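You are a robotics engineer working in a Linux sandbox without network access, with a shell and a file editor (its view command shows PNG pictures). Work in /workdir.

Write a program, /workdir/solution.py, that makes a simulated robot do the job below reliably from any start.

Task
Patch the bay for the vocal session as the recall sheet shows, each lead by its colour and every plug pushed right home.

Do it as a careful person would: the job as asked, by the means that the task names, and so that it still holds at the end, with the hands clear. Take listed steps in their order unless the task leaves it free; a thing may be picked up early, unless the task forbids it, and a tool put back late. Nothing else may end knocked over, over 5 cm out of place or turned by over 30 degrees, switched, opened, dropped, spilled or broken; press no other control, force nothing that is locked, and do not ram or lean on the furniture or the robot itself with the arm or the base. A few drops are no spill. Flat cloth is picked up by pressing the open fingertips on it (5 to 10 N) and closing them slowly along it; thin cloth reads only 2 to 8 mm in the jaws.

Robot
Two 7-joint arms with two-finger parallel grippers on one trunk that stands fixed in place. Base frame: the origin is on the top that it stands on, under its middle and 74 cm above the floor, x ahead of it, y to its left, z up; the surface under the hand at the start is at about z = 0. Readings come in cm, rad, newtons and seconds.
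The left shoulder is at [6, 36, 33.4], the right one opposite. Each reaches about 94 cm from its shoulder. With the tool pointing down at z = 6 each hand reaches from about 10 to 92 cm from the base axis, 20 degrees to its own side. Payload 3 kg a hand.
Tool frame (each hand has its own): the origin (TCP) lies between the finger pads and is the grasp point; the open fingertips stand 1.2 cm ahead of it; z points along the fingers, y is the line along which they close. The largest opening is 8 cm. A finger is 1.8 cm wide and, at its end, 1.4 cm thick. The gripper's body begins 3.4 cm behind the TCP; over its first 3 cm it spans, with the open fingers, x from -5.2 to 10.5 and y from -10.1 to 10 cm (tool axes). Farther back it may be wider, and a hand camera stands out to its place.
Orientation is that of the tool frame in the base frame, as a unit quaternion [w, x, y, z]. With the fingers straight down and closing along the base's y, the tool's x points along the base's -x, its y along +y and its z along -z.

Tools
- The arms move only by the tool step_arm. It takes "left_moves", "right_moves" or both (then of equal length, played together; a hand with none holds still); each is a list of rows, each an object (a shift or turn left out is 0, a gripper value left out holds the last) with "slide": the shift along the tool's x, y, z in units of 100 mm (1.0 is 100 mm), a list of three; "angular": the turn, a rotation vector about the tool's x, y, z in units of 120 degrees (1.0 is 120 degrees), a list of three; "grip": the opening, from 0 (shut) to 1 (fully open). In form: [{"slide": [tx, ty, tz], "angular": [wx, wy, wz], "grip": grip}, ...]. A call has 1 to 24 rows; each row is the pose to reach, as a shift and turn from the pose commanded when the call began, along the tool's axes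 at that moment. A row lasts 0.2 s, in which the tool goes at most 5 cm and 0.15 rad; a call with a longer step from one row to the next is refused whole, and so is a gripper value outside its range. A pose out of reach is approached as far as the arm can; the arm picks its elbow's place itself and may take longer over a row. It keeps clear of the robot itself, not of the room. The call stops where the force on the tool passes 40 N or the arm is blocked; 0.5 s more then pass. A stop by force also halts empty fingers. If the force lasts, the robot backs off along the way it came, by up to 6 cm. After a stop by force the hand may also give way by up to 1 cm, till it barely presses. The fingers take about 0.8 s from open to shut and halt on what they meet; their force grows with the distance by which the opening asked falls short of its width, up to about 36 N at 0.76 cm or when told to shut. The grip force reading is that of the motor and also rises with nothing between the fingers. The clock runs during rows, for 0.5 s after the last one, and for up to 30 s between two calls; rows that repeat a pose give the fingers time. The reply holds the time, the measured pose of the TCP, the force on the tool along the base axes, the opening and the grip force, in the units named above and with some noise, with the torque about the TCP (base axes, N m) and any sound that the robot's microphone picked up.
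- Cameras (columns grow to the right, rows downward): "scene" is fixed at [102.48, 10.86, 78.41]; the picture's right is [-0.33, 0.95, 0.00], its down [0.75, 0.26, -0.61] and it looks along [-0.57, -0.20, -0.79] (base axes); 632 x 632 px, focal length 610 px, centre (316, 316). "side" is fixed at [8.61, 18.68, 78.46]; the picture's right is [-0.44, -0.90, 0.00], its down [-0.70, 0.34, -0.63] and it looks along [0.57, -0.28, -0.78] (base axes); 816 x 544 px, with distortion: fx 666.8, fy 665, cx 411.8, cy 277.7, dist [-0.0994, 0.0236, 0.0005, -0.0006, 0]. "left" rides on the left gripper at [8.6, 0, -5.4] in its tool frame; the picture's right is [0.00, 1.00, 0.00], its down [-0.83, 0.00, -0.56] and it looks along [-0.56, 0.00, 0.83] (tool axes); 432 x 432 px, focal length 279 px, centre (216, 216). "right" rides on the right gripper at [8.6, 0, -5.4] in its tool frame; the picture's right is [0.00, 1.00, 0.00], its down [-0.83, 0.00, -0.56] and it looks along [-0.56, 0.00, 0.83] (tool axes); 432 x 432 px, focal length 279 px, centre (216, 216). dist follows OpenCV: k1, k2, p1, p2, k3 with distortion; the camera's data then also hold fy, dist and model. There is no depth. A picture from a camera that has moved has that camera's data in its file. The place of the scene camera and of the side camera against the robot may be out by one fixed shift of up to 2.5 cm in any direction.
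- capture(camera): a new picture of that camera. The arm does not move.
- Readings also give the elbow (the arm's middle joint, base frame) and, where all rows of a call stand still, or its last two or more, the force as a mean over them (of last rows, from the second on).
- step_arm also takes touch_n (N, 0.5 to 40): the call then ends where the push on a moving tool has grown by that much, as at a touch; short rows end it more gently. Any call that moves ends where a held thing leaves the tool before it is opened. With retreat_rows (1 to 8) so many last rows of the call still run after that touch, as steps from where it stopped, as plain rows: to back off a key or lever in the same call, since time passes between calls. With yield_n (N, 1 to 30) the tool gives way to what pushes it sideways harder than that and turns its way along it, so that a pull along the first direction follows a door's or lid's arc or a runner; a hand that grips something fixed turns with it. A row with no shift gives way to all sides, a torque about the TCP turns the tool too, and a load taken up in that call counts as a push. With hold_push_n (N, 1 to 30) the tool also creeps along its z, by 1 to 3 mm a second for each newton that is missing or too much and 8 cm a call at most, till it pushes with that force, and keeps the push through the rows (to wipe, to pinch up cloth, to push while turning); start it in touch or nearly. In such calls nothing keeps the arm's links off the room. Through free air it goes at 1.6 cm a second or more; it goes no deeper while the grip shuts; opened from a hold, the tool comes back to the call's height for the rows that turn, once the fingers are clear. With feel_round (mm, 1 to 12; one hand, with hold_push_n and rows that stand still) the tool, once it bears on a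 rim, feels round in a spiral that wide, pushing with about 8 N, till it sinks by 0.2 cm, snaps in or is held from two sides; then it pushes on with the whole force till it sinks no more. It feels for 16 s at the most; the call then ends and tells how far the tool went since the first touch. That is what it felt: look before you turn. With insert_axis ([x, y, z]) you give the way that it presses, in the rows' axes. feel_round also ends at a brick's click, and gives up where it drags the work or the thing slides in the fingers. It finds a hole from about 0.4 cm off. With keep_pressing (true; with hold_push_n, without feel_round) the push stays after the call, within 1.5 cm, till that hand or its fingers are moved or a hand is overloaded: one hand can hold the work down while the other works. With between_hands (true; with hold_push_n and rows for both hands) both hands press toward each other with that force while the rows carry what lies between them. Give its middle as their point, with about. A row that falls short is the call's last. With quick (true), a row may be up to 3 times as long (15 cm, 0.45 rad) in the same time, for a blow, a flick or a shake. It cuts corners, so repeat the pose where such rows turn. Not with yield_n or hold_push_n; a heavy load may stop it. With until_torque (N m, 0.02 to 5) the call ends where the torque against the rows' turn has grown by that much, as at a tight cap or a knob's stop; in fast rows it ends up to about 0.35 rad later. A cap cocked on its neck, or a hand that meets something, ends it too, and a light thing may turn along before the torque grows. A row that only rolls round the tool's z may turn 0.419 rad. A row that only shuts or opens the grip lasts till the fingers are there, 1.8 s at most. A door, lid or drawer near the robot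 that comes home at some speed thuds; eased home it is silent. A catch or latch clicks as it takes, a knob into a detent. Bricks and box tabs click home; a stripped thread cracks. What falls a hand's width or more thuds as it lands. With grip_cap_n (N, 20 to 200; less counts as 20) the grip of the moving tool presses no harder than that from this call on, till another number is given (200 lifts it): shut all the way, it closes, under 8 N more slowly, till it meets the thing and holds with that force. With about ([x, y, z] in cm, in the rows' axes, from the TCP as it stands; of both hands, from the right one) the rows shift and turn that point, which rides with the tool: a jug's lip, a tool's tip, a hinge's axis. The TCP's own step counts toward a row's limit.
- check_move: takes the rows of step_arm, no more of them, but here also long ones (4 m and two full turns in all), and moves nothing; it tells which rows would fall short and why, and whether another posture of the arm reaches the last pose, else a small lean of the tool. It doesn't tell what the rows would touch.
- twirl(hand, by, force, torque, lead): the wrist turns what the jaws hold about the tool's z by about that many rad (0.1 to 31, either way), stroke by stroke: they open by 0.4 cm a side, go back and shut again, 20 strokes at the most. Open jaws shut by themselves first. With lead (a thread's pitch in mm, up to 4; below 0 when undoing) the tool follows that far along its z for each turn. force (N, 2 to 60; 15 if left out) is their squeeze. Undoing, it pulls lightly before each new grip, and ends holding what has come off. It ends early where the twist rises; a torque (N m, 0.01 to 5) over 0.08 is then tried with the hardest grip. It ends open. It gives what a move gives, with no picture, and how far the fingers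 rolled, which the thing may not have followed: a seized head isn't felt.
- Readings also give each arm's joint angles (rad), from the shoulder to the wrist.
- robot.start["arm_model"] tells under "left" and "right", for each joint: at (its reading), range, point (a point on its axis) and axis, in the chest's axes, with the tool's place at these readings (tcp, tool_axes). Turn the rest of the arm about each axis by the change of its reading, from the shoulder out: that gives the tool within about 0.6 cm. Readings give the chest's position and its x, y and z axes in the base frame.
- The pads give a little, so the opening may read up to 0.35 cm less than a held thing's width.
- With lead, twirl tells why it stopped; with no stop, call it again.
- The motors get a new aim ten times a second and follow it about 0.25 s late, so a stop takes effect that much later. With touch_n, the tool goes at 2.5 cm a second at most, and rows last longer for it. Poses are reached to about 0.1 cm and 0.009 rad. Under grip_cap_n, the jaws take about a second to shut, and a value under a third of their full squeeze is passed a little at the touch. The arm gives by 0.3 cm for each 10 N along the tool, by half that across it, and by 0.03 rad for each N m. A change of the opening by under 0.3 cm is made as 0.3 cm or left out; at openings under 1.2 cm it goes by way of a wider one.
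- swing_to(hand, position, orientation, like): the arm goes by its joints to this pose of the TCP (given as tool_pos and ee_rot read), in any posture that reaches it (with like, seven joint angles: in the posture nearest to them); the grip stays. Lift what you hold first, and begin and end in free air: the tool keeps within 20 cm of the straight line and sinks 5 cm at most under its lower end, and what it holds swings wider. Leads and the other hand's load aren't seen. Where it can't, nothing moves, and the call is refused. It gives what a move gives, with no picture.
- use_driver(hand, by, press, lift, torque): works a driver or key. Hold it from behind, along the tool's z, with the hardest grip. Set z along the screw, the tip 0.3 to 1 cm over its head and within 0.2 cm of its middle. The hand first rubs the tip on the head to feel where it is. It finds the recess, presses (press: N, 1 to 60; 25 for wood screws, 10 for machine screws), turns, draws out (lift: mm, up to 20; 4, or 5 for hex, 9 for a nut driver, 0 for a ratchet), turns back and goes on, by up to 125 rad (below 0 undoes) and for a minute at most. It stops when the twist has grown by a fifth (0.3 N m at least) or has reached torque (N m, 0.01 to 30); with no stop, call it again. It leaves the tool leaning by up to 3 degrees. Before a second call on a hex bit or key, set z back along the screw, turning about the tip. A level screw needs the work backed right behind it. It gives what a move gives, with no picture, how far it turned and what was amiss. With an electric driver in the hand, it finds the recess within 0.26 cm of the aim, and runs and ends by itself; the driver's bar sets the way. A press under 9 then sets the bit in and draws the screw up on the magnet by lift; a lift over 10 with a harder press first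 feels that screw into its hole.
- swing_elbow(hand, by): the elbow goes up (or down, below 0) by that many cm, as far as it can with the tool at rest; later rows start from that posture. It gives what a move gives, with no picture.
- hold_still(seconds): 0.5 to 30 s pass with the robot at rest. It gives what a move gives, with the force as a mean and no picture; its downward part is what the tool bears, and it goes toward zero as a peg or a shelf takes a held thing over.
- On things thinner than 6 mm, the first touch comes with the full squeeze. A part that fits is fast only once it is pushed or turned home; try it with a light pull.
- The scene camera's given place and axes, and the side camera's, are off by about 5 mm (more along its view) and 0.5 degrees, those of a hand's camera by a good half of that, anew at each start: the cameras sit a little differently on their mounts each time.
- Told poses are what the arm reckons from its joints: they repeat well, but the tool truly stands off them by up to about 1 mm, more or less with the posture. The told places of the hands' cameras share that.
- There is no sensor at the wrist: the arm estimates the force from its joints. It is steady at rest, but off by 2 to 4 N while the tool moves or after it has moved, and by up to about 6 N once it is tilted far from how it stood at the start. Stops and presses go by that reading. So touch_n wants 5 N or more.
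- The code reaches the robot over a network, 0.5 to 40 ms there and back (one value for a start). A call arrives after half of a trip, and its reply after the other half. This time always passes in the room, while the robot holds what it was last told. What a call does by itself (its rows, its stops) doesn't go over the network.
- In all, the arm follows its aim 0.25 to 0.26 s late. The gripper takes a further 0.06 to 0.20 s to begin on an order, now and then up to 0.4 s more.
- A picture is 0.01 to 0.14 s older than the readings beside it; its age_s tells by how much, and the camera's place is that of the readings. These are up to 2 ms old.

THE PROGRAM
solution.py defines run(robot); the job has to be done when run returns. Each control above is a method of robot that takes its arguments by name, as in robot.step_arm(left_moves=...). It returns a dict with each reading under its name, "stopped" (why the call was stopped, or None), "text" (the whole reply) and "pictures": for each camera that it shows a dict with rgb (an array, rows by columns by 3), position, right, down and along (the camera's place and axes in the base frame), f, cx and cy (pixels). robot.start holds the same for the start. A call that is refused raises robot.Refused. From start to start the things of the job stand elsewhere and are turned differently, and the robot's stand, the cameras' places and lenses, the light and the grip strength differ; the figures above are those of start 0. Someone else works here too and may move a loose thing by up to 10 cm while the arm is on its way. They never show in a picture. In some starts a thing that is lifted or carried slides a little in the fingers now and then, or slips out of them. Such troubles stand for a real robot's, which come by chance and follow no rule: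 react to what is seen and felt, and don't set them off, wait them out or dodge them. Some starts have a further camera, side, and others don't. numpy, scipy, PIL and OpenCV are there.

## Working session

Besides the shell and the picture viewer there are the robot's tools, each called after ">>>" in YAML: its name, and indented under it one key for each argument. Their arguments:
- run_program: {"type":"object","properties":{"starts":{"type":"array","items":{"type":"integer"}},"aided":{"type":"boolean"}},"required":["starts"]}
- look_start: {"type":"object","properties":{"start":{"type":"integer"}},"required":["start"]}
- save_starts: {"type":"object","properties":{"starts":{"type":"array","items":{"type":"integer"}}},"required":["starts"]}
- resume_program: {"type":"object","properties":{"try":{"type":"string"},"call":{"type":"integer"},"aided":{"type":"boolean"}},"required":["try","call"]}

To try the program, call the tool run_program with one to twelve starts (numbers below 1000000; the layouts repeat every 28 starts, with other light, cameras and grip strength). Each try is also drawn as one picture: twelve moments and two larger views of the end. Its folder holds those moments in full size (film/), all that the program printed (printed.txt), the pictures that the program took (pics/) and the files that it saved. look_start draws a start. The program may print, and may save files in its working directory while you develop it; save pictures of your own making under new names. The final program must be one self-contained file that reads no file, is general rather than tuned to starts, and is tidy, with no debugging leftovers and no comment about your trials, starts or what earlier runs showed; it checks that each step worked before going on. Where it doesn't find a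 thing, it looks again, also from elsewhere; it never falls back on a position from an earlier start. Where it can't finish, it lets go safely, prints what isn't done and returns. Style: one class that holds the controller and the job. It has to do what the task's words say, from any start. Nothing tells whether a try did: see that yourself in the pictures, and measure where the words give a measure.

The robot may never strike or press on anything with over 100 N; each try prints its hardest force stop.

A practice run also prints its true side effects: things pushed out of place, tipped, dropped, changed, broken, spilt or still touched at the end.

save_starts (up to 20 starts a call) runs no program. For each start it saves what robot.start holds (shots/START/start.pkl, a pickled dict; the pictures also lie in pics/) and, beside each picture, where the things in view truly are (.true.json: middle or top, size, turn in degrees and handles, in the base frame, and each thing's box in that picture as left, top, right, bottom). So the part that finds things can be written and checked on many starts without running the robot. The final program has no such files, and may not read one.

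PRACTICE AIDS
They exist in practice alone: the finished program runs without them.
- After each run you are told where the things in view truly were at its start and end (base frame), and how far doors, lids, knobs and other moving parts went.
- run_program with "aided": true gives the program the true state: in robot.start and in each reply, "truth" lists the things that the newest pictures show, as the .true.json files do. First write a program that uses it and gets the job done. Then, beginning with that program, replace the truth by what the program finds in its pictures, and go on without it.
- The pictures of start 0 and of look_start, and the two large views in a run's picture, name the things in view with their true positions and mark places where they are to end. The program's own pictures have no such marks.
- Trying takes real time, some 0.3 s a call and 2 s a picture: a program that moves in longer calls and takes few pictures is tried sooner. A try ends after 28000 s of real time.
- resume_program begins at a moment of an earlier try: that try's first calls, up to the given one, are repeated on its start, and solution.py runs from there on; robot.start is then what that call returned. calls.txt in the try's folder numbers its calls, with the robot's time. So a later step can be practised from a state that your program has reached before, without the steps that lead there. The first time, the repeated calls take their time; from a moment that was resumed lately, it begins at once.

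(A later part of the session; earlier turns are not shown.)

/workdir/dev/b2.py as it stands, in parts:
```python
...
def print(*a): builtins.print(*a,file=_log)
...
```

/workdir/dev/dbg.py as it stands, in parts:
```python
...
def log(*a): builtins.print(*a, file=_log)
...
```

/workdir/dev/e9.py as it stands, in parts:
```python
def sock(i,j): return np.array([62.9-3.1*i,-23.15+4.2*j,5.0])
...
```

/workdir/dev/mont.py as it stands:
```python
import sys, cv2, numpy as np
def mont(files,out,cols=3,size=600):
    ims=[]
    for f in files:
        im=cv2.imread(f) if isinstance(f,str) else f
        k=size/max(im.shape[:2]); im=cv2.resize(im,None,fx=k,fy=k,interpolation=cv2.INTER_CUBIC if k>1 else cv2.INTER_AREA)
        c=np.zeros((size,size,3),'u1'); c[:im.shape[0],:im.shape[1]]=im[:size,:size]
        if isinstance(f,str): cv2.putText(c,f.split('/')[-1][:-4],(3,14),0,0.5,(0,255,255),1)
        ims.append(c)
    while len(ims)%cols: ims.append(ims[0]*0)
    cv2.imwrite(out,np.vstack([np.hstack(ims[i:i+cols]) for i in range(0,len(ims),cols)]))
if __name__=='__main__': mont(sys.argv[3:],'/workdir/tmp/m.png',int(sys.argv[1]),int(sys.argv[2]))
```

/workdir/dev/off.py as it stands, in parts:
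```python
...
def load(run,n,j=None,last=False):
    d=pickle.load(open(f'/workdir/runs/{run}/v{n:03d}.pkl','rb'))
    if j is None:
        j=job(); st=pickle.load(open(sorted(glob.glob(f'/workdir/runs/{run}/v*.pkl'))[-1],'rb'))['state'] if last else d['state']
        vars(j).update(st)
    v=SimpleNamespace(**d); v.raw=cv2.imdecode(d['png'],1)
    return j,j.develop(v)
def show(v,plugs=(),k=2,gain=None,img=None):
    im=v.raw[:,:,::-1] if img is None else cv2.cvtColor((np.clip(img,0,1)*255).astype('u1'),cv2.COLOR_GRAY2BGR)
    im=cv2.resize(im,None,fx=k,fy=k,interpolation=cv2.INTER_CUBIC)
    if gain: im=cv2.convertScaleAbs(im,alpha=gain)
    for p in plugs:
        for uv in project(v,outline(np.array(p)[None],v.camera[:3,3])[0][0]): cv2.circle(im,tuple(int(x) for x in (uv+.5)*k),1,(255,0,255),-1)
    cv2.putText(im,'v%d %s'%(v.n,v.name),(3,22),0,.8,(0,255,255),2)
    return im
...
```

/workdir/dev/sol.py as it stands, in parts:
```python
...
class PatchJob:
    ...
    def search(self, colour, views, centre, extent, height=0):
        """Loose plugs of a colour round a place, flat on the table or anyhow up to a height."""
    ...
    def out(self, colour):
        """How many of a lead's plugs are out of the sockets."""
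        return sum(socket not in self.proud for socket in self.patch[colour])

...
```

>>> run_program:
  starts: [5,6,15,25]
  aided: true

```text
start 5: the program ran to its end; ended at 2268 s after 1347 calls; force stops 33, the hardest at 64 N; side effects: none; picture: runs/015_start5/film.png
truly, at the start (base frame, cm): green jack lead middle [57.4, 4.9, 0.4]; green jack plug middle [58.4, -4.7, 0.7], turned 173.0 degrees; green jack plug middle [54.5, -4.8, 0.7], turned 174.0 degrees; red jack lead middle [39.2, 0.1, 0.4]; red jack plug middle [40.6, -9.8, 0.7], turned 177.0 degrees; red jack plug middle [36.6, -9.6, 0.7], turned 177.0 degrees; yellow jack lead middle [74.2, -1.9, 0.4]; yellow jack plug middle [80.8, -9.5, 0.7], turned -151.0 degrees; yellow jack plug middle [77.3, -11.4, 0.7], turned -151.0 degrees; purple jack lead middle [29.6, -0.2, 0.4]; purple jack plug middle [31.3, -10.0, 0.7], turned 179.0 degrees; purple jack plug middle [27.3, -9.9, 0.7], turned 179.0 degrees; orange jack lead middle [48.7, 4.4, 0.4]; orange jack plug middle [49.7, -5.5, 0.7], turned 175.0 degrees; orange jack plug middle [45.8, -5.1, 0.7], turned 175.0 degrees; white jack lead middle [64.8, 4.0, 0.4]
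truly, at the end (base frame, cm): green jack lead middle [56.4, -24.1, 8.7]; green jack plug middle [53.5, -18.9, 5.4], turned -20.0 degrees; green jack plug middle [62.8, -23.1, 5.4], turned -16.0 degrees; red jack lead middle [38.2, -12.3, 2.4]; red jack plug middle [47.0, -12.6, 0.7], turned -148.0 degrees; red jack plug middle [32.6, -16.9, 2.0], turned 107.0 degrees; yellow jack lead middle [60.9, -19.9, 9.6]; yellow jack plug middle [56.7, -23.0, 7.5], turned 127.0 degrees; yellow jack plug middle [56.7, -18.9, 5.4], turned 60.0 degrees; purple jack lead middle [58.6, -20.4, 10.9]; purple jack plug middle [59.8, -18.9, 5.4], turned -7.0 degrees; purple jack plug middle [53.5, -23.2, 6.7], turned 19.0 degrees; orange jack lead middle [45.9, -21.8, 15.8]; orange jack plug middle [44.2, -18.9, 5.4], turned 1.0 degrees; orange jack plug middle [50.6, -22.9, 7.5], turned -33.0 degrees; white jack lead middle [64.7, 4.1, 0.4]

start 6: the program ran to its end; ended at 1795 s after 1070 calls; force stops 14, the hardest at 63 N; side effects: none; picture: runs/015_start6/film.png
truly, at the start (base frame, cm): green jack lead middle [58.1, 0.1, 0.4]; green jack plug middle [57.5, -9.8, 0.7], turned 165.0 degrees; green jack plug middle [53.6, -8.8, 0.7], turned 165.0 degrees; red jack lead middle [24.7, -10.7, 0.4]; red jack plug middle [31.4, -18.1, 0.7], turned -149.0 degrees; red jack plug middle [28.0, -20.2, 0.7], turned -149.0 degrees; yellow jack lead middle [78.6, 4.9, 0.4]; yellow jack plug middle [79.2, -5.1, 0.7], turned 172.0 degrees; yellow jack plug middle [75.2, -4.5, 0.7], turned 172.0 degrees; purple jack lead middle [29.8, 3.8, 0.4]; purple jack plug middle [33.1, -5.6, 0.7], turned -172.0 degrees; purple jack plug middle [29.1, -6.1, 0.7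], turned -172.0 degrees; orange jack lead middle [44.8, 4.4, 0.4]; orange jack plug middle [47.8, -5.1, 0.7], turned -174.0 degrees; orange jack plug middle [43.8, -5.5, 0.7], turned -174.0 degrees; white jack lead middle [70.3, 3.5, 0.4]
truly, at the end (base frame, cm): green jack lead middle [52.8, -16.7, 5.3]; green jack plug middle [48.9, -10.1, 0.7], turned 155.0 degrees; green jack plug middle [53.6, -18.9, 5.4], turned 62.0 degrees; red jack lead middle [58.0, -19.4, 6.3]; red jack plug middle [59.7, -10.9, 2.1], turned 177.0 degrees; red jack plug middle [62.8, -18.9, 5.5], turned -12.0 degrees; yellow jack lead middle [60.4, -23.4, 9.9]; yellow jack plug middle [56.6, -23.1, 5.4], turned 41.0 degrees; yellow jack plug middle [56.6, -18.9, 5.4], turned -12.0 degrees; purple jack lead middle [58.2, -24.1, 12.3]; purple jack plug middle [53.5, -23.1, 5.4], turned 27.0 degrees; purple jack plug middle [59.8, -18.9, 5.4], turned 2.0 degrees; orange jack lead middle [45.7, -25.3, 10.0]; orange jack plug middle [44.2, -18.9, 5.4], turned 11.0 degrees; orange jack plug middle [50.4, -23.1, 5.4], turned 18.0 degrees; white jack lead middle [43.9, -19.6, 7.8]

start 15: the program ran to its end; ended at 2266 s after 1315 calls; force stops 22, the hardest at 66 N; side effects: none; picture: runs/015_start15/film.png
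truly, at the start (base frame, cm): green jack lead middle [54.7, 4.4, 0.4]; green jack plug middle [59.3, -4.5, 0.7], turned -164.0 degrees; green jack plug middle [55.4, -5.6, 0.7], turned -164.0 degrees; red jack lead middle [39.4, 1.4, 0.4]; red jack plug middle [41.4, -8.3, 0.7], turned -180.0 degrees; red jack plug middle [37.4, -8.3, 0.7], turned -180.0 degrees; yellow jack lead middle [73.6, -3.2, 0.4]; yellow jack plug middle [78.2, -12.1, 0.7], turned -164.0 degrees; yellow jack plug middle [74.3, -13.2, 0.7], turned -164.0 degrees; purple jack lead middle [26.8, 5.1, 0.4]; purple jack plug middle [31.3, -3.8, 0.7], turned -165.0 degrees; purple jack plug middle [27.4, -4.9, 0.7], turned -165.0 degrees; orange jack lead middle [46.8, 4.9, 0.4]; orange jack plug middle [50.3, -4.5, 0.7], turned -171.0 degrees; orange jack plug middle [46.3, -5.1, 0.7], turned -171.0 degrees; white jack lead middle [67.4, 6.6, 0.4]
truly, at the end (base frame, cm): green jack lead middle [57.1, -25.1, 8.5]; green jack plug middle [53.6, -18.9, 5.7], turned 13.0 degrees; green jack plug middle [62.8, -23.1, 5.4], turned -17.0 degrees; red jack lead middle [63.2, -25.7, 10.5]; red jack plug middle [59.7, -23.1, 5.4], turned 48.0 degrees; red jack plug middle [62.8, -18.9, 5.4], turned 15.0 degrees; yellow jack lead middle [58.9, -20.8, 9.9]; yellow jack plug middle [60.8, -21.5, 5.7], turned 101.0 degrees; yellow jack plug middle [56.6, -18.9, 6.7], turned -6.0 degrees; purple jack lead middle [65.9, -18.3, 8.8]; purple jack plug middle [59.7, -18.9, 5.4], turned 41.0 degrees; purple jack plug middle [61.1, -11.5, 1.3], turned 33.0 degrees; orange jack lead middle [45.5, -25.1, 10.6]; orange jack plug middle [44.2, -18.9, 5.4], turned 1.0 degrees; orange jack plug middle [50.4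, -23.1, 5.4], turned 29.0 degrees; white jack lead middle [42.1, -18.0, 12.9]

start 25: the program ran to its end; ended at 2203 s after 1328 calls; force stops 29, the hardest at 97 N; side effects: none; picture: runs/015_start25/film.png
truly, at the start (base frame, cm): green jack lead middle [56.4, 2.5, 0.4]; green jack plug middle [57.9, -7.3, 0.7], turned 177.0 degrees; green jack plug middle [53.9, -7.1, 0.7], turned 177.0 degrees; red jack lead middle [38.3, 5.3, 0.6]; red jack plug middle [41.2, -4.3, 0.7], turned -175.0 degrees; red jack plug middle [36.5, -4.5, 0.7], turned -180.0 degrees; yellow jack lead middle [76.9, 6.6, 0.4]; yellow jack plug middle [77.3, -3.4, 0.7], turned 171.0 degrees; yellow jack plug middle [73.3, -2.8, 0.7], turned 171.0 degrees; purple jack lead middle [32.1, -0.8, 0.4]; purple jack plug middle [29.6, -10.4, 0.7], turned 153.0 degrees; purple jack plug middle [26.0, -8.8, 0.7], turned 154.0 degrees; orange jack lead middle [47.9, 4.7, 0.4]; orange jack plug middle [49.1, -5.3, 0.7], turned 175.0 degrees; orange jack plug middle [45.1, -4.9, 0.7], turned 175.0 degrees; white jack lead middle [69.7, -5.8, 0.4]
truly, at the end (base frame, cm): green jack lead middle [60.2, -23.9, 6.6]; green jack plug middle [65.6, -30.6, 2.2], turned -154.0 degrees; green jack plug middle [62.8, -23.1, 5.4], turned -22.0 degrees; red jack lead middle [64.0, -21.9, 14.3]; red jack plug middle [59.8, -23.1, 5.5], turned 132.0 degrees; red jack plug middle [62.9, -18.9, 5.4], turned 6.0 degrees; yellow jack lead middle [61.4, -20.1, 12.2]; yellow jack plug middle [56.7, -23.1, 7.0], turned 60.0 degrees; yellow jack plug middle [56.6, -18.9, 5.4], turned -6.0 degrees; purple jack lead middle [53.6, -19.0, 11.0]; purple jack plug middle [57.5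, -12.5, 2.2], turned 2.0 degrees; purple jack plug middle [59.6, -18.7, 7.5], turned -3.0 degrees; orange jack lead middle [47.9, -18.6, 12.6]; orange jack plug middle [44.2, -18.9, 6.3], turned 10.0 degrees; orange jack plug middle [44.5, -13.9, 2.8], turned -8.0 degrees; white jack lead middle [49.9, -18.5, 12.3]
```

```bash
cd /workdir/runs/015_start15; sed -n '/> advance/,$p' log.txt | grep -v -E "view v" | sed -E 's/ q \[[^]]*\]//' | cut -c1-260 | head -110
```

```text
> advance (green) #42
> find (green, [55.09, -4.46, 0.69], 9, 2) #42
   #43 t54 swing r [53.5, 1.1, 10.35] F [1.7, -1.3, 0.6] w 8.0  
   #46 t60 swing r [55.27, 2.99, 9.14] F [-0.9, -1.1, 1.3] w 8.0  
< search (green, (v13, v14), [55.09, -4.46, 0.69], 9, 2) -> (([[55.5, -5.84, 0.66], [-0.28, 0.96, 0.01]], 0.92), ([[59.36, -4.75, 0.66], [-0.28, 0.96, 0.01]], 0.92), ([[58.67, -0.73, 0.68], [0.07, -1.0, 0.02]], 0.47), ([[56.82, -3.14, 2.92], [-0.19, 0.98, 0.03
< find  -> ([[55.5, -5.84, 0.69], [-0.28, 0.96, 0.0]], [[59.36, -4.75, 0.69], [-0.28, 0.96, 0.0]]) 6.5s TRUE [([59.3, -4.5, 0.7], -164.0, 90), ([55.4, -5.6, 0.7], -164.0, 90)]
< choose_seat (green, left, [[0.94, 0.0, 2.1], [-0.67, 0.0, -0.74]], (1, 3)) -> {cost:0.31, heading:0, angles:[-0.27, 0.83, 0.95, 2.16, 0.22, 0.1, -1.4]} 0.0s TRUE [([59.3, -4.5, 0.7], -164.0, 90), ([55.4, -5.6, 0.7], -164.0, 90)]
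< choose_seat (green, left, [[1.01, 0.0, 2.03], [-0.71, 0.0, -0.71]], (1, 3)) -> {cost:0.43, heading:0, angles:[-0.33, 0.9, 1.0, 2.17, 0.16, 0.07, -1.4]} 0.0s TRUE [([59.3, -4.5, 0.7], -164.0, 90), ([55.4, -5.6, 0.7], -164.0, 90)]
< choose_seat (green, left, [[1.14, 0.0, 1.87], [-0.78, 0.0, -0.63]], (1, 3)) -> {cost:0.75, heading:0, angles:[-0.43, 1.05, 1.07, 2.18, 0.05, 0.03, -1.41]} 0.0s TRUE [([59.3, -4.5, 0.7], -164.0, 90), ([55.4, -5.6, 0.7], -164.0, 90)]
< choose_seat (green, right, [[0.94, 0.0, 2.1], [-0.67, 0.0, -0.74]], (1, 3)) -> {cost:2.35, heading:0, angles:[-0.02, 0.92, 0.94, 1.71, -1.09, 1.7, -3.41]} 0.0s TRUE [([59.3, -4.5, 0.7], -164.0, 90), ([55.4, -5.6, 0.7], -164.0, 90)]
< choose_seat (green, right, [[1.01, 0.0, 2.03], [-0.71, 0.0, -0.71]], (1, 3)) -> {cost:2.41, heading:0, angles:[0.02, 0.92, 0.91, 1.67, -1.09, 1.75, -3.42]} 0.0s TRUE [([59.3, -4.5, 0.7], -164.0, 90), ([55.4, -5.6, 0.7], -164.0, 90)]
< choose_seat (green, right, [[1.14, 0.0, 1.87], [-0.78, 0.0, -0.63]], (1, 3)) -> {cost:2.61, heading:0, angles:[0.11, 0.95, 0.85, 1.6, -1.09, 1.84, -3.43]} 0.0s TRUE [([59.3, -4.5, 0.7], -164.0, 90), ([55.4, -5.6, 0.7], -164.0, 90)]
< choose_grasp (green, ([[55.5, -5.84, 0.69], [-0.28, 0.96, 0.0]], [[59.36, -4.75, 0.69], [-0.28, 0.96, 0.0]]), (1, 3)) -> {cost:2.92, hand:left, plug:[[59.36, -4.75, 0.69], [-0.28, 0.96, 0.0]], slant:45, side:[0.0, 0.0, 1.0], back:[-0.06, 0.19, 0.98], angles:
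> pick (green, {cost:2.92, hand:left, plug:[[59.36, -4.75, 0.69], [-0.28, 0.96, 0.0]], slant:45, side:[0.0, 0.0, 1.0], back:[-0.06, 0.19, 0.98], angles:[0.33, 0.56, 0.3, 2.01, 1.63, 0.35, 0.87]}) #48
   #49 t66 swing r [31.98, -43.97, 44.99] F [-0.2, 1.1, 2.1] w 8.0  
   #50 t69 swing l [58.21, -1.02, 10.23] F [0.4, 1.3, -1.9] w 8.0  
   #51 t70 step_ l [58.26, -0.94, 10.25] F [0.0, 0.2, -1.7] w 2.59  
   #52 t72 step_ l [58.64, -2.15, 4.3] F [0.5, 0.5, -0.7] w 2.59  
< confirm (green, left, [[59.36, -4.75, 0.69], [-0.28, 0.96, 0.0]], [0.0, 0.0, 1.0]) -> [[59.44, -4.82, 0.69], [-0.29, 0.96, 0.0]] 0.9s TRUE [([59.3, -4.5, 0.7], -164.0, 90), ([55.4, -5.6, 0.7], -164.0, 90)]
   #55 t74 step_ l [58.8, -2.69, 1.5] F [1.7, 1.5, -0.7] w 2.59  
   #56 t75 step_ l [58.82, -2.67, 1.5] F [1.7, -0.1, 0.4] w 1.25  
< pick  -> [[1.0, -0.0, 2.15], [-0.71, 0.0, -0.71]] 6.7s TRUE [([59.3, -4.5, 0.7], -164.0, 90), ([55.4, -5.6, 0.7], -164.0, 90)]
   #57 t78 step_ l [58.83, -2.74, 12.5] F [-0.8, -0.1, -3.1] w 1.25  
> carry (green, left, [[1.0, -0.0, 2.15], [-0.71, 0.0, -0.71]], (1, 3)) #57
< held_plug (green, left, [[1.0, -0.0, 2.15], [-0.71, 0.0, -0.71]]) -> [[0.98, 0.01, 2.17], [-0.71, 0.0, -0.71]] 1.2s TRUE [([59.4, -4.5, 11.7], -163.0, 90), ([55.0, -5.8, 0.8], 178.0, 82)]
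< choose_seat (green, left, [[0.98, 0.01, 2.17], [-0.71, 0.0, -0.71]], (1, 3)) -> {cost:0.38, heading:0, angles:[-0.34, 0.91, 1.01, 2.17, 0.14, 0.07, -1.4]} 0.0s TRUE [([59.4, -4.5, 11.7], -163.0, 90), ([55.0, -5.8, 0.8], 178.0, 82)]
   #60 t81 swing l [57.07, -3.8, 12.11] F [-1.2, -2.5, -2.1] w 1.25  
   #61 t83 swing l [55.26, -4.92, 11.76] F [-1.1, -1.3, -1.7] w 1.25  
   #62 t84 swing l [53.55, -5.99, 11.41] F [0.2, -1.8, -3.0] w 1.25  
   #63 t87 step_ l [53.55, -18.01, 11.42] F [-1.1, 0.5, -3.8] w 1.25  
< held_plug (green, left, [[0.98, 0.01, 2.17], [-0.71, 0.0, -0.71]]) -> [[0.92, -0.01, 2.22], [-0.71, 0.02, -0.7]] 1.6s TRUE [([53.6, -18.8, 9.6], -1.0, 0), ([59.1, -14.5, 3.3], 6.0, 13)]
< carry  -> ([[0.92, -0.01, 2.22], [-0.71, 0.02, -0.7]], 0) 11.5s TRUE [([53.6, -18.8, 9.6], -1.0, 0), ([59.1, -14.5, 3.3], 6.0, 13)]
> insert (green, left, [[0.92, -0.01, 2.22], [-0.71, 0.02, -0.7]], (1, 3), 0) #65
   #66 t89 step_ l [53.5, -17.95, 10.46] F [-0.4, -0.1, -1.3] w 1.25  
   #67 t94 step_ l [53.5, -18.08, 7.11] F [0.5, 0.3, -2.6] w 1.25  row 4 (left hand): it sank and bears again, or is held from two sides [[0.04, -0.12, -1.98], 'snap']
< held_plug (green, left, [[0.92, -0.01, 2.22], [-0.71, 0.02, -0.7]], (1, 3)) -> [[0.7, 0.0, 1.82], [-0.84, 0.01, -0.54]] 1.9s TRUE [([53.5, -18.9, 5.4], -4.0, 0), ([59.0, -14.3, 3.3], 4.0, 17)]
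   #70 t96 step_ l [53.49, -17.93, 7.01] F [-1.4, -6.1, -2.8] w 1.25  
   #71 t102 step_ l [53.5, -18.08, 6.9] F [1.0, -2.5, -3.6] w 1.25  row 4 (left hand): it sank and bears again, or is held from two sides [[0.02, -0.17, -0.1]]
< held_plug (green, left, [[0.7, 0.0, 1.82], [-0.84, 0.01, -0.54]], (1, 3)) -> [[1.0, 0.04, 1.59], [-0.95, -0.0, -0.32]] 1.3s TRUE [([53.6, -18.9, 5.4], -3.0, 0), ([58.9, -14.3, 3.3], 4.0, 17)]
   #74 t104 step_ l [53.47, -18.09, 7.17] F [2.5, -2.7, 0.3] w 1.28 e tool passed its limit at 47 N (the readings are from after the stop) 
   #75 t114 step_ l [53.48, -18.17, 6.94] F [2.0, 0.8, -3.8] w 1.28  row 4 (left hand): it sank and bears again, or is held from two sides [[0.01, -0.08, -0.21]]
< held_plug (green, left, [[1.0, 0.04, 1.59], [-0.95, -0.0, -0.32]], (1, 3)) -> [[0.94, 0.08, 1.34], [-0.95, -0.01, -0.31]] 1.4s TRUE [([53.6, -18.9, 5.4], -7.0, 1), ([58.9, -14.2, 3.2], -1.0, 18)]
   #78 t117 step_ l [53.53, -18.08, 7.37] F [-0.9, -2.5, 0.4] w 1.28 e tool passed its limit at 66 N (the readings are from after the stop) 
   #79 t125 step_ l [53.52, -18.1, 6.92] F [0.4, 0.5, -3.8] w 1.28  row 4 (left hand): it sank and bears again, or is held from two sides [[0.01, -0.01, -0.46]]
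< held_plug (green, left, [[0.94, 0.08, 1.34], [-0.95, -0.01, -0.31]], (1, 3)) -> [[0.96, 0.03, 1.37], [-0.95, 0.01, -0.3]] 1.2s TRUE [([53.5, -18.9, 5.4], -7.0, 0), ([58.7, -14.2, 3.2], -1.0, 19)]
   #82 t127 step_ l [53.51, -18.13, 7.12] F [0.7, 1.9, -2.7] w 1.28 e tool passed its limit at 40 N (the readings are from after the stop) 
   #83 t136 step_ l [53.53, -18.09, 6.87] F [-0.4, 1.4, -3.0] w 1.28  row 4 (left hand): it sank and bears again, or is held from two sides [[0.02, 0.03, -0.24]]
< held_plug (green, left, [[0.96, 0.03, 1.37], [-0.95, 0.01, -0.3]], (1, 3)) -> [[0.91, 0.03, 1.36], [-0.95, 0.01, -0.3]] 1.3s TRUE [([53.6, -18.9, 5.4], -7.0, 0), ([58.7, -14.2, 3.2], 0.0, 19)]
   #86 t138 step_ l [53.52, -18.01, 7.36] F [-1.4, -0.1, -0.5] w 1.28 e tool passed its limit at 66 N (the readings are from after the stop) 
   #87 t141 step_ l [53.56, -17.87, 6.66] F [-0.4, 1.7, -9.8] w 1.28 e tool passed its limit at 40 N (the readings are from after the stop) [[0.03, 0.13, -0.67]]
< held_plug (green, left, [[0.91, 0.03, 1.36], [-0.95, 0.01, -0.3]], (1, 3)) -> [[0.64, -0.02, 1.43], [-0.94, 0.02, -0.34]] 1.4s TRUE [([53.5, -18.9, 5.5], -8.0, 1), ([58.6, -14.1, 3.2], 0.0, 20)]
!  insert failed: the plug would not go home
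!  advance failed: the plug would not go home
> recover () #89
   #90 t144 step_ l [53.55, -17.86, 6.67] F [0.9, -0.1, -4.9] w 2.37  
   #91 t147 step_ l [53.92, -4.75, 25.97] F [1.5, 0.1, -3.7] w 2.37  
< recover  -> None 2.4s 
> inspect () #91
   #92 t149 swing l [58.9, 1.5, 20.28] F [0.2, -1.0, -3.9] w 2.37  
   #93 t151 swing l [53.07, -5.45, 13.38] F [2.2, -0.5, -5.8] w 2.37  
   #94 t152 step_ l [53.07, -5.43, 13.38] F [2.1, -0.6, -5.8] w 8.0  
< seating (green, (1, 3), v24) -> (0.22, 0.65) 0.0s TRUE [([53.5, -18.9, 5.5], -8.0, 1), ([58.6, -14.1, 3.2], 0.0, 20)]
   #97 t156 swing l [56.47, -4.81, 11.48] F [2.9, 1.5, -6.6] w 8.0  
< seating (green, (1, 3), v25) -> (0.18, 0.71) 0.0s TRUE [([53.5, -18.9, 5.5], -8.0, 1), ([58.6, -14.1, 3.2], 0.0, 20)]
< inspect  -> None 4.8s 
> advance (green) #99
> find (green, [58.2, -13.91, 3.99], 12, 8) #99
   #100 t159 swing l [55.78, -4.23, 9.65] F [2.8, 2.5, -4.7] w 8.0  
   #103 t163 swing l [59.77, -3.96, 9.58] F [1.7, 1.1, -4.4] w 8.0  
< search (green, (v26, v27), [58.2, -13.91, 3.99], 12, 8) -> (([[58.5, -13.96, 2.88], [0.09, -0.33, 0.94]], 0.99), ([[53.0, -16.29, 7.25], [0.2, -0.97, 0.15]], 0.47), ([[53.43, -18.48, 5.67], [0.26, -0.96, -0.13]], 0.46), ([[59.03, -15.04, 5.13], [-0.58, 0.8, 
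< find  -> ([[58.5, -13.96, 2.88], [0.09, -0.33, 0.94]]) 4.4s TRUE [([53.5, -18.9, 5.5], -8.0, 1), ([58.6, -14.1, 3.2], 0.0, 20)]
< choose_seat (green, left, [[0.46, 0.0, 2.37], [-0.41, 0.0, -0.91]], (0, 0)) -> {cost:0.82, heading:30, angles:[0.68, 0.76, 0.15, 1.32, 0.01, 0.66, -0.28]} 0.0s TRUE [([53.5, -18.9, 5.5], -8.0, 1), ([58.6, -14.1, 3.2], 0.0, 20)]
< choose_seat (green, left, [[0.62, 0.0, 2.35], [-0.48, 0.0, -0.87]], (0, 0)) -> {cost:0.81, heading:30, angles:[0.66, 0.73, 0.17, 1.41, 0.05, 0.52, -0.32]} 0.0s TRUE [([53.5, -18.9, 5.5], -8.0, 1), ([58.6, -14.1, 3.2], 0.0, 20)]
< choose_seat (green, left, [[0.72, 0.0, 2.29], [-0.54, 0.0, -0.84]], (0, 0)) -> {cost:0.99, heading:30, angles:[0.64, 0.72, 0.19, 1.47, 0.09, 0.41, -0.36]} 0.0s TRUE [([53.5, -18.9, 5.5], -8.0, 1), ([58.6, -14.1, 3.2], 0.0, 20)]
< choose_seat (green, left, [[0.94, 0.0, 2.1], [-0.67, 0.0, -0.74]], (0, 0)) -> {cost:2.96, heading:-10, angles:[0.4, 0.86, 0.46, 1.27, 0.44, 0.75, -1.37]} 0.0s TRUE [([53.5, -18.9, 5.5], -8.0, 1), ([58.6, -14.1, 3.2], 0.0, 20)]
< choose_grasp (green, ([[58.5, -13.96, 2.88], [0.09, -0.33, 0.94]]), (0, 0)) -> {cost:1.23, hand:left, plug:[[58.5, -13.96, 2.88], [0.09, -0.33, 0.94]], slant:33, side:[0.03, 0.94, 0.33], back:[0.05, 0.86, 0.5], angles:[0.35, 0.7, 0.31, 1.74, 0.09, 0.67, -1.0
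> pick (green, {cost:1.23, hand:left, plug:[[58.5, -13.96, 2.88], [0.09, -0.33, 0.94]], slant:33, side:[0.03, 0.94, 0.33], back:[0.05, 0.86, 0.5], angles:[0.35, 0.7, 0.31, 1.74, 0.09, 0.67, -1.04]}) #105
   #106 t168 swing l [61.48, -2.02, 9.55] F [0.0, -0.8, -1.5] w 8.0  
   #107 t170 swing l [59.15, -6.37, 9.8] F [-0.7, -0.5, -1.6] w 8.0  
   #108 t171 step_ l [59.14, -6.37, 9.77] F [-0.9, -0.2, -1.4] w 2.56  
   #109 t172 step_ l [58.87, -11.54, 6.79] F [-0.2, -0.5, -1.1] w 2.56  
< confirm (green, left, [[58.5, -13.96, 2.88], [0.09, -0.33, 0.94]], [0.03, 0.94, 0.33]) -> [[58.5, -13.95, 2.84], [0.1, -0.33, 0.94]] 0.7s TRUE [([53.5, -18.9, 5.5], -8.0, 1), ([58.6, -14.1, 3.2], 0.0, 20)]
   #112 t175 step_ l [58.77, -14.04, 5.23] F [-1.6, -0.6, -0.4] w 2.56  
   #113 t176 step_ l [58.77, -14.04, 5.24] F [-1.6, -0.7, -0.1] w 1.28  
< pick  -> [[0.67, -0.0, 2.31], [-0.55, -0.0, -0.84]] 6.2s TRUE [([53.5, -18.9, 5.5], -8.0, 0), ([58.5, -13.8, 3.0], -11.0, 29)]
   #114 t179 step_ l [58.72, -14.05, 23.97] F [-0.2, -1.6, -2.1] w 1.28  
> carry (green, left, [[0.67, -0.0, 2.31], [-0.55, -0.0, -0.84]], (0, 0)) #114
< held_plug (green, left, [[0.67, -0.0, 2.31], [-0.55, -0.0, -0.84]]) -> [[1.09, 0.0, 2.42], [-0.71, 0.01, -0.7]] 1.2s TRUE [([53.5, -18.9, 5.5], -8.0, 0), ([58.5, -13.8, 21.8], -11.0, 29)]
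< choose_seat (green, left, [[1.09, 0.0, 2.42], [-0.71, 0.01, -0.7]], (0, 0)) -> {cost:1.99, heading:-10, angles:[0.37, 0.85, 0.49, 1.31, 0.52, 0.72, -1.45]} 0.1s TRUE [([53.5, -18.9, 5.5], -8.0, 0), ([58.5, -13.8, 21.8], -11.0, 29)]
   #117 t182 swing l [63.0, -22.14, 23.99] F [0.5, -0.7, -4.4] w 1.28  
   #118 t184 step_ l [63.0, -22.1, 11.7] F [-0.2, -1.1, -2.7] w 1.28  
< held_plug (green, left, [[1.09, 0.0, 2.42], [-0.71, 0.01, -0.7]]) -> [[1.05, 0.01, 2.46], [-0.71, 0.01, -0.7]] 1.1s TRUE [([53.5, -18.9, 5.5], -8.0, 0), ([62.9, -23.0, 9.7], -23.0, 3)]
< carry  -> ([[1.05, 0.01, 2.46], [-0.71, 0.01, -0.7]], -10) 6.2s TRUE [([53.5, -18.9, 5.5], -8.0, 0), ([62.9, -23.0, 9.7], -23.0, 3)]
> insert (green, left, [[1.05, 0.01, 2.46], [-0.71, 0.01, -0.7]], (0, 0), -10) #120
   #121 t186 step_ l [62.98, -22.09, 10.76] F [0.4, -0.9, -2.8] w 1.28  
   #122 t194 step_ l [62.94, -22.26, 7.36] F [-0.5, 1.3, -3.2] w 1.28  row 4 (left hand): it sank and bears again, or is held from two sides [[0.02, -0.2, -2.12], 'snap']
< held_plug (green, left, [[1.05, 0.01, 2.46], [-0.71, 0.01, -0.7]], (0, 0)) -> [[0.68, 0.02, 1.96], [-0.89, 0.01, -0.46]] 1.6s TRUE [([53.5, -18.9, 5.5], -8.0, 0), ([62.9, -23.1, 5.4], -21.0, 0)]
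   #125 t196 step_ l [62.95, -22.08, 7.19] F [2.3, -10.9, -3.2] w 1.28  
   #126 t202 step_ l [63.02, -22.21, 7.11] F [-0.2, 0.1, -3.4] w 1.28  row 4 (left hand): it sank and bears again, or is held from two sides [[0.08, -0.12, -0.06]]
< held_plug (green, left, [[0.68, 0.02, 1.96], [-0.89, 0.01, -0.46]], (0, 0)) -> [[0.9, 0.04, 1.62], [-0.98, 0.01, -0.18]] 1.4s TRUE [([53.5, -18.9, 5.5], -8.0, 0), ([62.9, -23.1, 5.4], -21.0, 1)]
   #129 t204 step_ l [62.97, -22.21, 7.24] F [-1.4, 0.3, -4.4] w 1.28 e tool passed its limit at 40 N (the readings are from after the stop) 
   #130 t211 step_ l [62.99, -22.24, 7.05] F [1.0, 0.4, -3.6] w 1.28 e tool passed its limit at 40 N (the readings are from after the stop) [[0.02, -0.02, -0.18]]
< held_plug (green, left, [[0.9, 0.04, 1.62], [-0.98, 0.01, -0.18]], (0, 0)) -> [[1.66, 0.07, 1.67], [-0.99, 0.0, -0.16]] 1.5s TRUE [([53.5, -18.9, 5.5], -8.0, 0), ([62.9, -23.1, 5.4], -21.0, 0)]
< insert  -> None 30.4s TRUE [([53.5, -18.9, 5.5], -8.0, 0), ([62.9, -23.1, 5.4], -21.0, 0)]
> release (left, (0, 0), -10) #132
   #133 t213 step_ l [62.99, -22.24, 7.04] F [1.7, 0.2, -4.5] w 1.98  
   #134 t217 step_ l [65.65, -6.96, 22.57] F [1.9, -2.0, -4.7] w 1.98  
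< release  -> None 2.2s 
< advance  -> None 52.4s TRUE [([53.5, -18.9, 5.5], -8.0, 0), ([62.9, -23.1, 5.4], -21.0, 0)]
> inspect () #134
```

```bash
cd /workdir/runs; tail -qn1 015_start*/log.txt | cut -c1-250; python3 - <<'E'
import re,glob,ast
for f in sorted(glob.glob('015_start*/log.txt')):
    L=open(f).read().split('\n'); out=[]
    for i,l in enumerate(L):
        if l.startswith('> insert'):
            m=re.search(r'\((\w+), (\w+), .*\((\d), (\d)\), (\S+)\)',l); sock=(int(m[3]),int(m[4])); out.append('\n  '+f'{m[1][0]}{m[2][0]}{m[3]}{m[4]}h{m[5][:4]}{l.split()[-1]}:'); k=0
        m=re.search(r"\[\[(.*?)\](, '\w+')?\]$",l.strip())
        if l.startswith('   #') and m:
            k+=1
            t=next((x for x in L[i+1:i+4] if 'TRUE' in x),None)
            z='?'
            if t:
                T=ast.literal_eval(t.split('TRUE ')[1]); T=[p for p in T if abs(p[0][0]-(62.85-3.1*sock[1]))<1.5 and abs(p[0][1]-(-23.1+4.2*sock[0]))<1.5]
                if T: z='%.1f/%d'%(T[0][0][2]-5.4,T[0][2])
            if k<=3: out.append(z+(m[2] or '').replace(", '",'').replace("'",'')+('F' if 'limit' in l else ''))
    print(f,' '.join(out).replace('\n',' |'))
E
grep -n -m3 -i snap 015_start15/calls.txt | cut -c1-400
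```

```text
END {(1, 0):0.26, (0, 4):0.26, (1, 6):0.22, (1, 2):1.36, (1, 3):0.46, (1, 1):0.14, (1, 5):0.18} 2623s
END {(1, 0):0.10, (1, 6):0.94, (0, 2):1.66, (1, 2):0.24, (1, 1):1.98} 2316s
END {(0, 4):2.12, (1, 6):0.30} 2796s
END {(1, 0):0.18, (0, 4):0.18, (1, 6):0.18, (0, 2):0.14, (1, 2):0.18, (1, 3):0.22, (0, 3):0, (1, 1):0.10} 1960s
015_start15/log.txt  |  gl13h0#65: 0.0/0snap 0.0/0 0.0/1  |  gl00h-10#120: 0.0/0snap 0.0/1 0.0/0F  |  rl10h0#164: 0.0/0snap 0.0/1 0.0/0  |  gr00h-90.#249: 0.0/1  |  gl13h0.00#272: 0.0/1  |  rl10h0.00#307: 0.0/1  |  rl01h50#334: 0.0/0snap 0.0/1  |  rl10h0.00#373: 0.0/1  |  rl10h0.00#408: 0.0/1  |  yl12h-5#457: 0.0/0snap 0.0/1  |  yl02h10#490: 1.1/1 1.5/2 1.7/1  |  yr02h-90#567: 2.9/13 2.8/22 2.7/26  |  yl12h-5#644: 0.0/1snap 0.0/1  |  yl12h-5#675: 0.0/0snap 0.0/1 0.0/1  |  pl11h0#745: 2.8/20 ? ?  |  pl03h30#786: 0.7/1 1.5/1 1.7/2  |  pl03h30.0#833: 0.1/1snap 0.0/2  |  pl11h-5#863: 0.0/0snap 0.0/1  |  or16h0#931: 0.0/0snap 0.0/1 0.0/2  |  ol04h40#1002: 0.0/1snap 0.0/1  |  ol16h0.00#1041: 0.0/1  |  ol16h0.00#1075: 0.0/1  |  ol16h0.00#1109: 0.0/1  |  wl15h-5#1157: ?snap ? ?
015_start25/log.txt  |  gl13h0#64: 2.8/22 ? ?  |  gr00h-60#106: 0.0/0snap 0.0/0  |  gl00h-0.0#148: 0.0/1 0.0/1 0.0/0  |  gl00h-0.0#203: 0.0/0 0.0/1 0.0/1  |  gl00h-0.0#259: 0.0/1 0.0/0  |  rl10h0#292: 0.0/0snap 0.0/0 0.0/0  |  rl10h-0.0#348: 0.0/1 0.0/1  |  rl01h50#378: 1.9/48 0.7/76 0.7/77F  |  rl10h-0.0#421: 0.0/1  |  rr01h70#450: 0.1/1snapF 0.1/1F 0.0/1  |  yl12h0#513: 0.0/0snap 0.1/0 0.0/1  |  yl12h-0.0#570: 0.0/1  |  yl02h30#598: 0.6/1 0.6/1 1.3/2  |  yl12h-0.0#651: 0.0/0  |  yl12h-0.0#687: 0.0/1  |  pl11h0#738: 2.4/4 2.1/2 2.1/5  |  ol16h-5#1097: 0.0/0snap 0.0/1 0.0/0  |  wl15h-5#1162: ?snap ?
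015_start5/log.txt  |  gl13h0#65: 0.0/1snap 0.0/1  |  gl00h-10#97: 0.0/0snap 0.0/1  |  gl13h0.00#136: 0.0/1  |  gl13h0.00#171: 0.0/1  |  rl10h0#207: 0.0/1snap 0.0/1  |  rl01h50#238: 1.1/1F 1.3/2F 1.7/1F  |  gl13h0.00#295: 0.0/1  |  rl10h0.00#331: 0.0/1  |  rl10h0.00#366: 0.0/1  |  rl10h0.00#401: 0.0/1  |  yl12h-5#452: 0.0/0snap 0.0/1 0.0/1  |  yl12h-30.#507: 0.0/1snap 0.0/1  |  yl02h30#538: 1.5/1 1.5/1 1.8/3  |  pl11h0#673: 2.9/11 2.8/21 2.9/13  |  pl11h0#748: 0.4/1 0.4/1 0.4/1  |  pr11h-75.#804: 0.5/1 0.5/1 0.4/1  |  pl11h-30.#859: 0.0/1snap 0.0/0 0.0/1  |  pl03h20#896: 0.3/1 0.3/1 0.4/1  |  ol16h0#962: 0.0/1snap 0.0/1  |  ol04h-30#994: 1.3/2 1.3/2 1.4/2  |  ol16h0.00#1052: 0.0/1  |  ol16h0.00#1087: 0.0/1  |  ol16h0.00#1120: 0.0/1
015_start6/log.txt  |  gl13h0#68: 0.0/1snap 0.0/1 0.0/0  |  gl00h20#108: 0.0/1snap 0.0/0  |  rr10h-10#179: 0.0/1snap 0.0/0  |  rl01h50#212: 2.1/45 ? 0.4/81F  |  rl10h-0.0#256: 0.0/1 0.0/1 1.0/1  |  yl12h0#314: 0.0/0snap 0.0/1  |  yl02h30#345: 0.1/1snap 0.2/1  |  yl02h30.0#383: 0.0/0 0.0/1  |  pl11h0#437: 2.2/4 0.0/0snap 0.0/1  |  pl03h20#472: 0.0/1snap 0.0/1 0.0/1  |  gr13h0#532: 0.0/1snap 0.0/1  |  gl13h5#567: 0.0/1snap 0.0/1  |  pr03h135.#678: 0.0/1 0.0/1  |  or16h0#719: 0.0/0snap 0.0/0  |  ol04h30#753: 0.0/0snap 0.0/0  |  wl15h-5#795: ? ? ?  |  ol04h45.0#1038: 0.0/0 0.0/1
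```

```bash
cd /workdir/runs; ex(){ awk -v a="#$2 " -v n=$3 'index($0,a){f=1} f&&n-->0' 015_start$1/log.txt | sed -E 's/ q \[[^]]*\]//; s/\(\w+, \w+, \[\[[^)]*\)+ ->/->/; s/row 4 \(\w+ hand\)://; s/it sank and bears again, or is held from two sides/sank/; s/, /,/g' | grep -v -E "choose_seat|< carry|> insert"| cut -c1-170; echo; }; ex 15 487 12; ex 15 742 11; ex 5 991 12; ex 25 375 11
```

```text
   #487 t770 swing l [56.52,-21.76,24.23] F [0.7,0.4,-3.4] w 1.25  
   #488 t773 step_ l [56.45,-21.89,11.93] F [1.3,0.6,-1.5] w 1.25  
   view v114 left
< held_plug -> [[1.31,0.07,2.74],[-0.75,-0.03,-0.66]] 1.8s TRUE [([56.7,-23.1,9.6],22.0,8),([56.7,-18.9,5.4],1.0,0)]
   #491 t775 step_ l [56.52,-21.91,11.08] F [1.0,-0.3,0.2] w 1.25  
   #492 t780 step_ l [56.54,-22.24,8.9] F [0.9,2.1,1.7] w 1.28   sank [[0.01,-0.32,-1.43]]
   view v115 left
< held_plug -> [[1.32,0.13,2.61],[-0.78,-0.03,-0.63]] 2.2s TRUE [([56.7,-23.1,6.5],23.0,1),([56.6,-18.9,5.4],1.0,1)]
   #495 t782 step_ l [56.45,-22.11,9.04] F [1.0,-5.3,5.5] w 1.28  
   #496 t787 step_ l [56.52,-22.28,9.23] F [0.0,-0.1,3.5] w 1.25   sank [[0.08,-0.19,0.18]]

   #742 t1284 swing l [59.72,-6.08,11.5] F [-0.2,1.1,-2.0] w 1.25  
   #743 t1286 step_ l [59.74,-18.03,11.45] F [0.4,1.4,-3.4] w 1.25  
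   view v176 left
< held_plug -> [[0.66,0.03,2.42],[-0.7,-0.0,-0.71]] 1.8s TRUE [([55.0,-14.4,3.3],-8.0,18),([59.8,-18.7,9.6],-1.0,6)]
   #746 t1289 step_ l [59.75,-17.66,10.49] F [-0.6,-1.2,-2.3] w 1.25  
   #747 t1306 step_ l [59.66,-18.23,9.87] F [2.0,-0.8,4.7] w 1.25  [[-0.1,-0.58,-0.32]]
   view v177 left
< held_plug -> [[0.11,0.03,2.62],[-0.69,-0.0,-0.72]] 1.9s TRUE [([55.5,-13.9,3.0],-8.0,30),([59.7,-18.5,8.2],-3.0,20)]
   #750 t1309 step_ l [59.61,-17.03,9.89] F [0.5,0.2,-2.2] w 1.25  

   #991 t1696 swing l [50.72,-22.53,24.18] F [-1.6,1.5,0.5] w 1.29  
   #992 t1698 step_ l [50.72,-22.54,11.93] F [-0.8,2.2,1.9] w 1.29  
   view v229 left
< held_plug -> [[1.11,-0.02,2.39],[-0.73,0.03,-0.68]] 3.1s TRUE [([44.2,-18.9,5.4],1.0,0),([50.7,-22.7,9.7],-39.0,13)]
   #995 t1700 step_ l [50.81,-22.31,10.78] F [0.3,2.2,4.8] w 1.29  
   #996 t1705 step_ l [50.66,-22.37,8.74] F [0.0,1.9,4.3] w 1.29   sank [[-0.17,-0.07,-1.37]]
   view v230 left
< held_plug -> [[1.07,0.0,2.32],[-0.75,0.02,-0.66]] 2.9s TRUE [([44.2,-18.9,5.4],1.0,0),([50.4,-23.0,6.7],-38.0,2)]
   #999 t1706 step_ l [50.74,-22.34,8.73] F [-4.2,1.2,3.0] w 1.29  
   #1000 t1723 step_ l [50.71,-22.39,8.77] F [-7.7,9.1,11.3] w 1.29  [[-0.03,-0.05,0.04]]

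   #375 t660 swing l [59.25,-22.74,24.19] F [-1.8,2.1,0.4] w 1.3  
   #376 t663 step_ l [59.29,-22.71,11.93] F [-3.1,0.6,3.0] w 1.3  
   view v88 left
< held_plug -> [[0.78,0.03,2.59],[-0.52,-0.0,-0.85]] 1.8s TRUE [([59.5,-22.8,9.7],63.0,15),([62.8,-18.9,5.4],2.0,0)]
   #379 t665 step_ l [59.24,-22.73,10.97] F [-2.5,-0.8,1.6] w 1.3  
   #380 t682 step_ l [59.3,-23.37,8.91] F [0.9,0.0,13.6] w 1.28  [[0.06,-0.67,-1.59]]
   view v89 left
< held_plug -> [[1.12,0.08,2.52],[-0.69,-0.02,-0.72]] 2.3s TRUE [([58.7,-22.9,7.3],62.0,48),([62.9,-18.9,5.4],3.0,0)]
   #383 t685 step_ l [58.94,-22.67,8.94] F [2.5,-6.3,14.7] w 1.3  
```

```bash
cd /workdir/dev; cat > m.py <<'E'
from off import *
ims=[]
for a in sys.argv[3:]:
    if 'start' in a: run=a; continue
    lo,hi=(a.split('-')+[a])[:2]
    for n in range(int(lo),int(hi)+1):
        v=load(run,n)[1]; ims.append(show(v,gain=min(2,130/np.median(v.raw))))
mont(ims,'/workdir/tmp/m.png',int(sys.argv[1]),int(sys.argv[2]))
E
python3 m.py 4 400 015_start15 114 115 176 177 015_start5 229 230 015_start25 88 89
```

```text
(no output)
```

View /workdir/tmp/m.png

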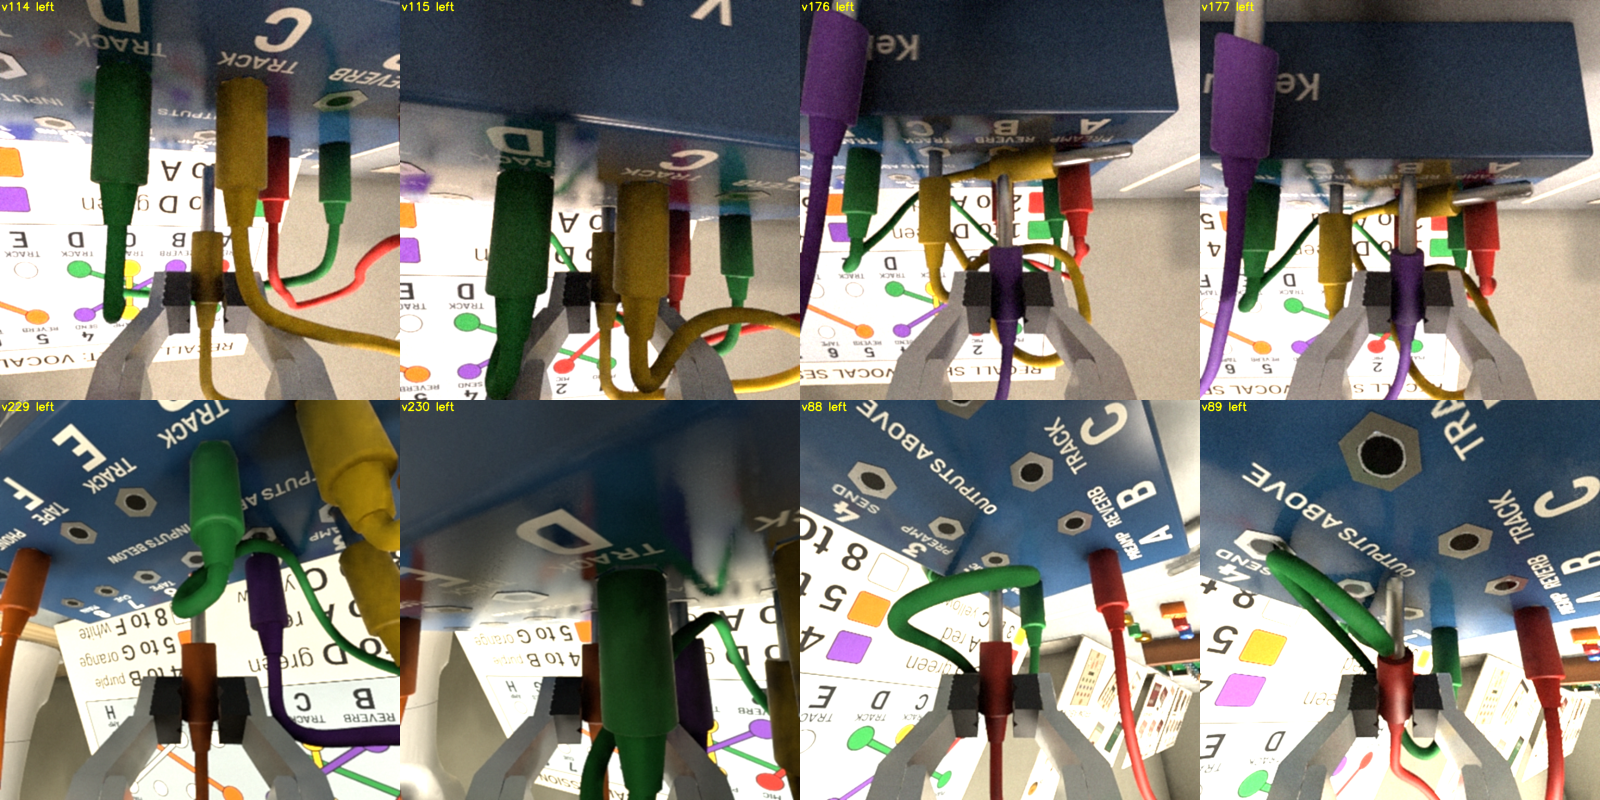

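```bash
cd /workdir/dev; cat > a1.py <<'E'
from off import *
import re,ast
print('sheets',[(lambda s:(np.round(s[:2,3],1).tolist(),round(np.degrees(np.arctan2(-s[1,0],-s[0,0])))))(inv(j.bay)@j.sheet) for j in (load(r.split('/')[-1],1,last=True)[0] for r in sorted(glob.glob('../runs/01[45]_*')))])
E={}; ims=[]
for f in sorted(glob.glob('../runs/015_start*/log.txt')):
    L=open(f).read().split('\n'); k=0
    for i,l in enumerate(L):
        m=re.match(r'< seating \((\w+), \((\d), (\d)\), v(\d+)\) -> \((\S+), (\S+)\).*TRUE (.*)',l)
        if m and float(m[6])>.45:
            T=[p for p in ast.literal_eval(m[7]) if abs(p[0][0]-(62.85-3.1*int(m[3])))<.5 and abs(p[0][1]-(-23.1+4.2*int(m[2])))<.5]
            E.setdefault((m[2],bool(T),m[1]=='white'),[]).append(float(m[5])-(T[0][0][2]-5.4 if T else 0))
        if l.startswith('> release') and '(0, ' in l and k<2:
            k+=1; n=int(next(x for x in L[i:] if 'view v' in x).split()[1][1:]); v=load(f.split('/')[2],n)[1]; ims.append(show(v,gain=min(2,130/np.median(v.raw))))
for k,e in E.items(): print(k,len(e),np.percentile(e,[1,5,25,50,75,95,99]))
mont(ims,'/workdir/tmp/m.png',4,380)
E
python3 a1.py
```

```text
sheets [([3.3, -14.5], 0), ([4.6, -11.6], -4), ([5.2, -14.5], -6), ([-6.9, -10.2], 4), ([0.4, -11.4], 4), ([6.4, -13.6], 6), ([4.2, -14.8], -6), ([9.2, -11.7], -7), ([3.1, -9.5], 10), ([9.4, -15.4], 2), ([-7.2, -12.0], -1), ([5.4, -9.5], 5), ([-6.4, -9.7], 0), ([9.3, -11.5], -7), ([-7.2, -11.7], -1), ([8.8, -12.7], 4)]
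('1', True, False) 1095 [-0.2  -0.06  0.1   0.18  0.26  0.42  0.62]
('0', True, False) 398 [-0.22 -0.1   0.04  0.14  0.22  0.38  0.56]
('1', False, True) 13 [0.1  0.12 0.18 0.22 0.26 0.6  0.62]
```

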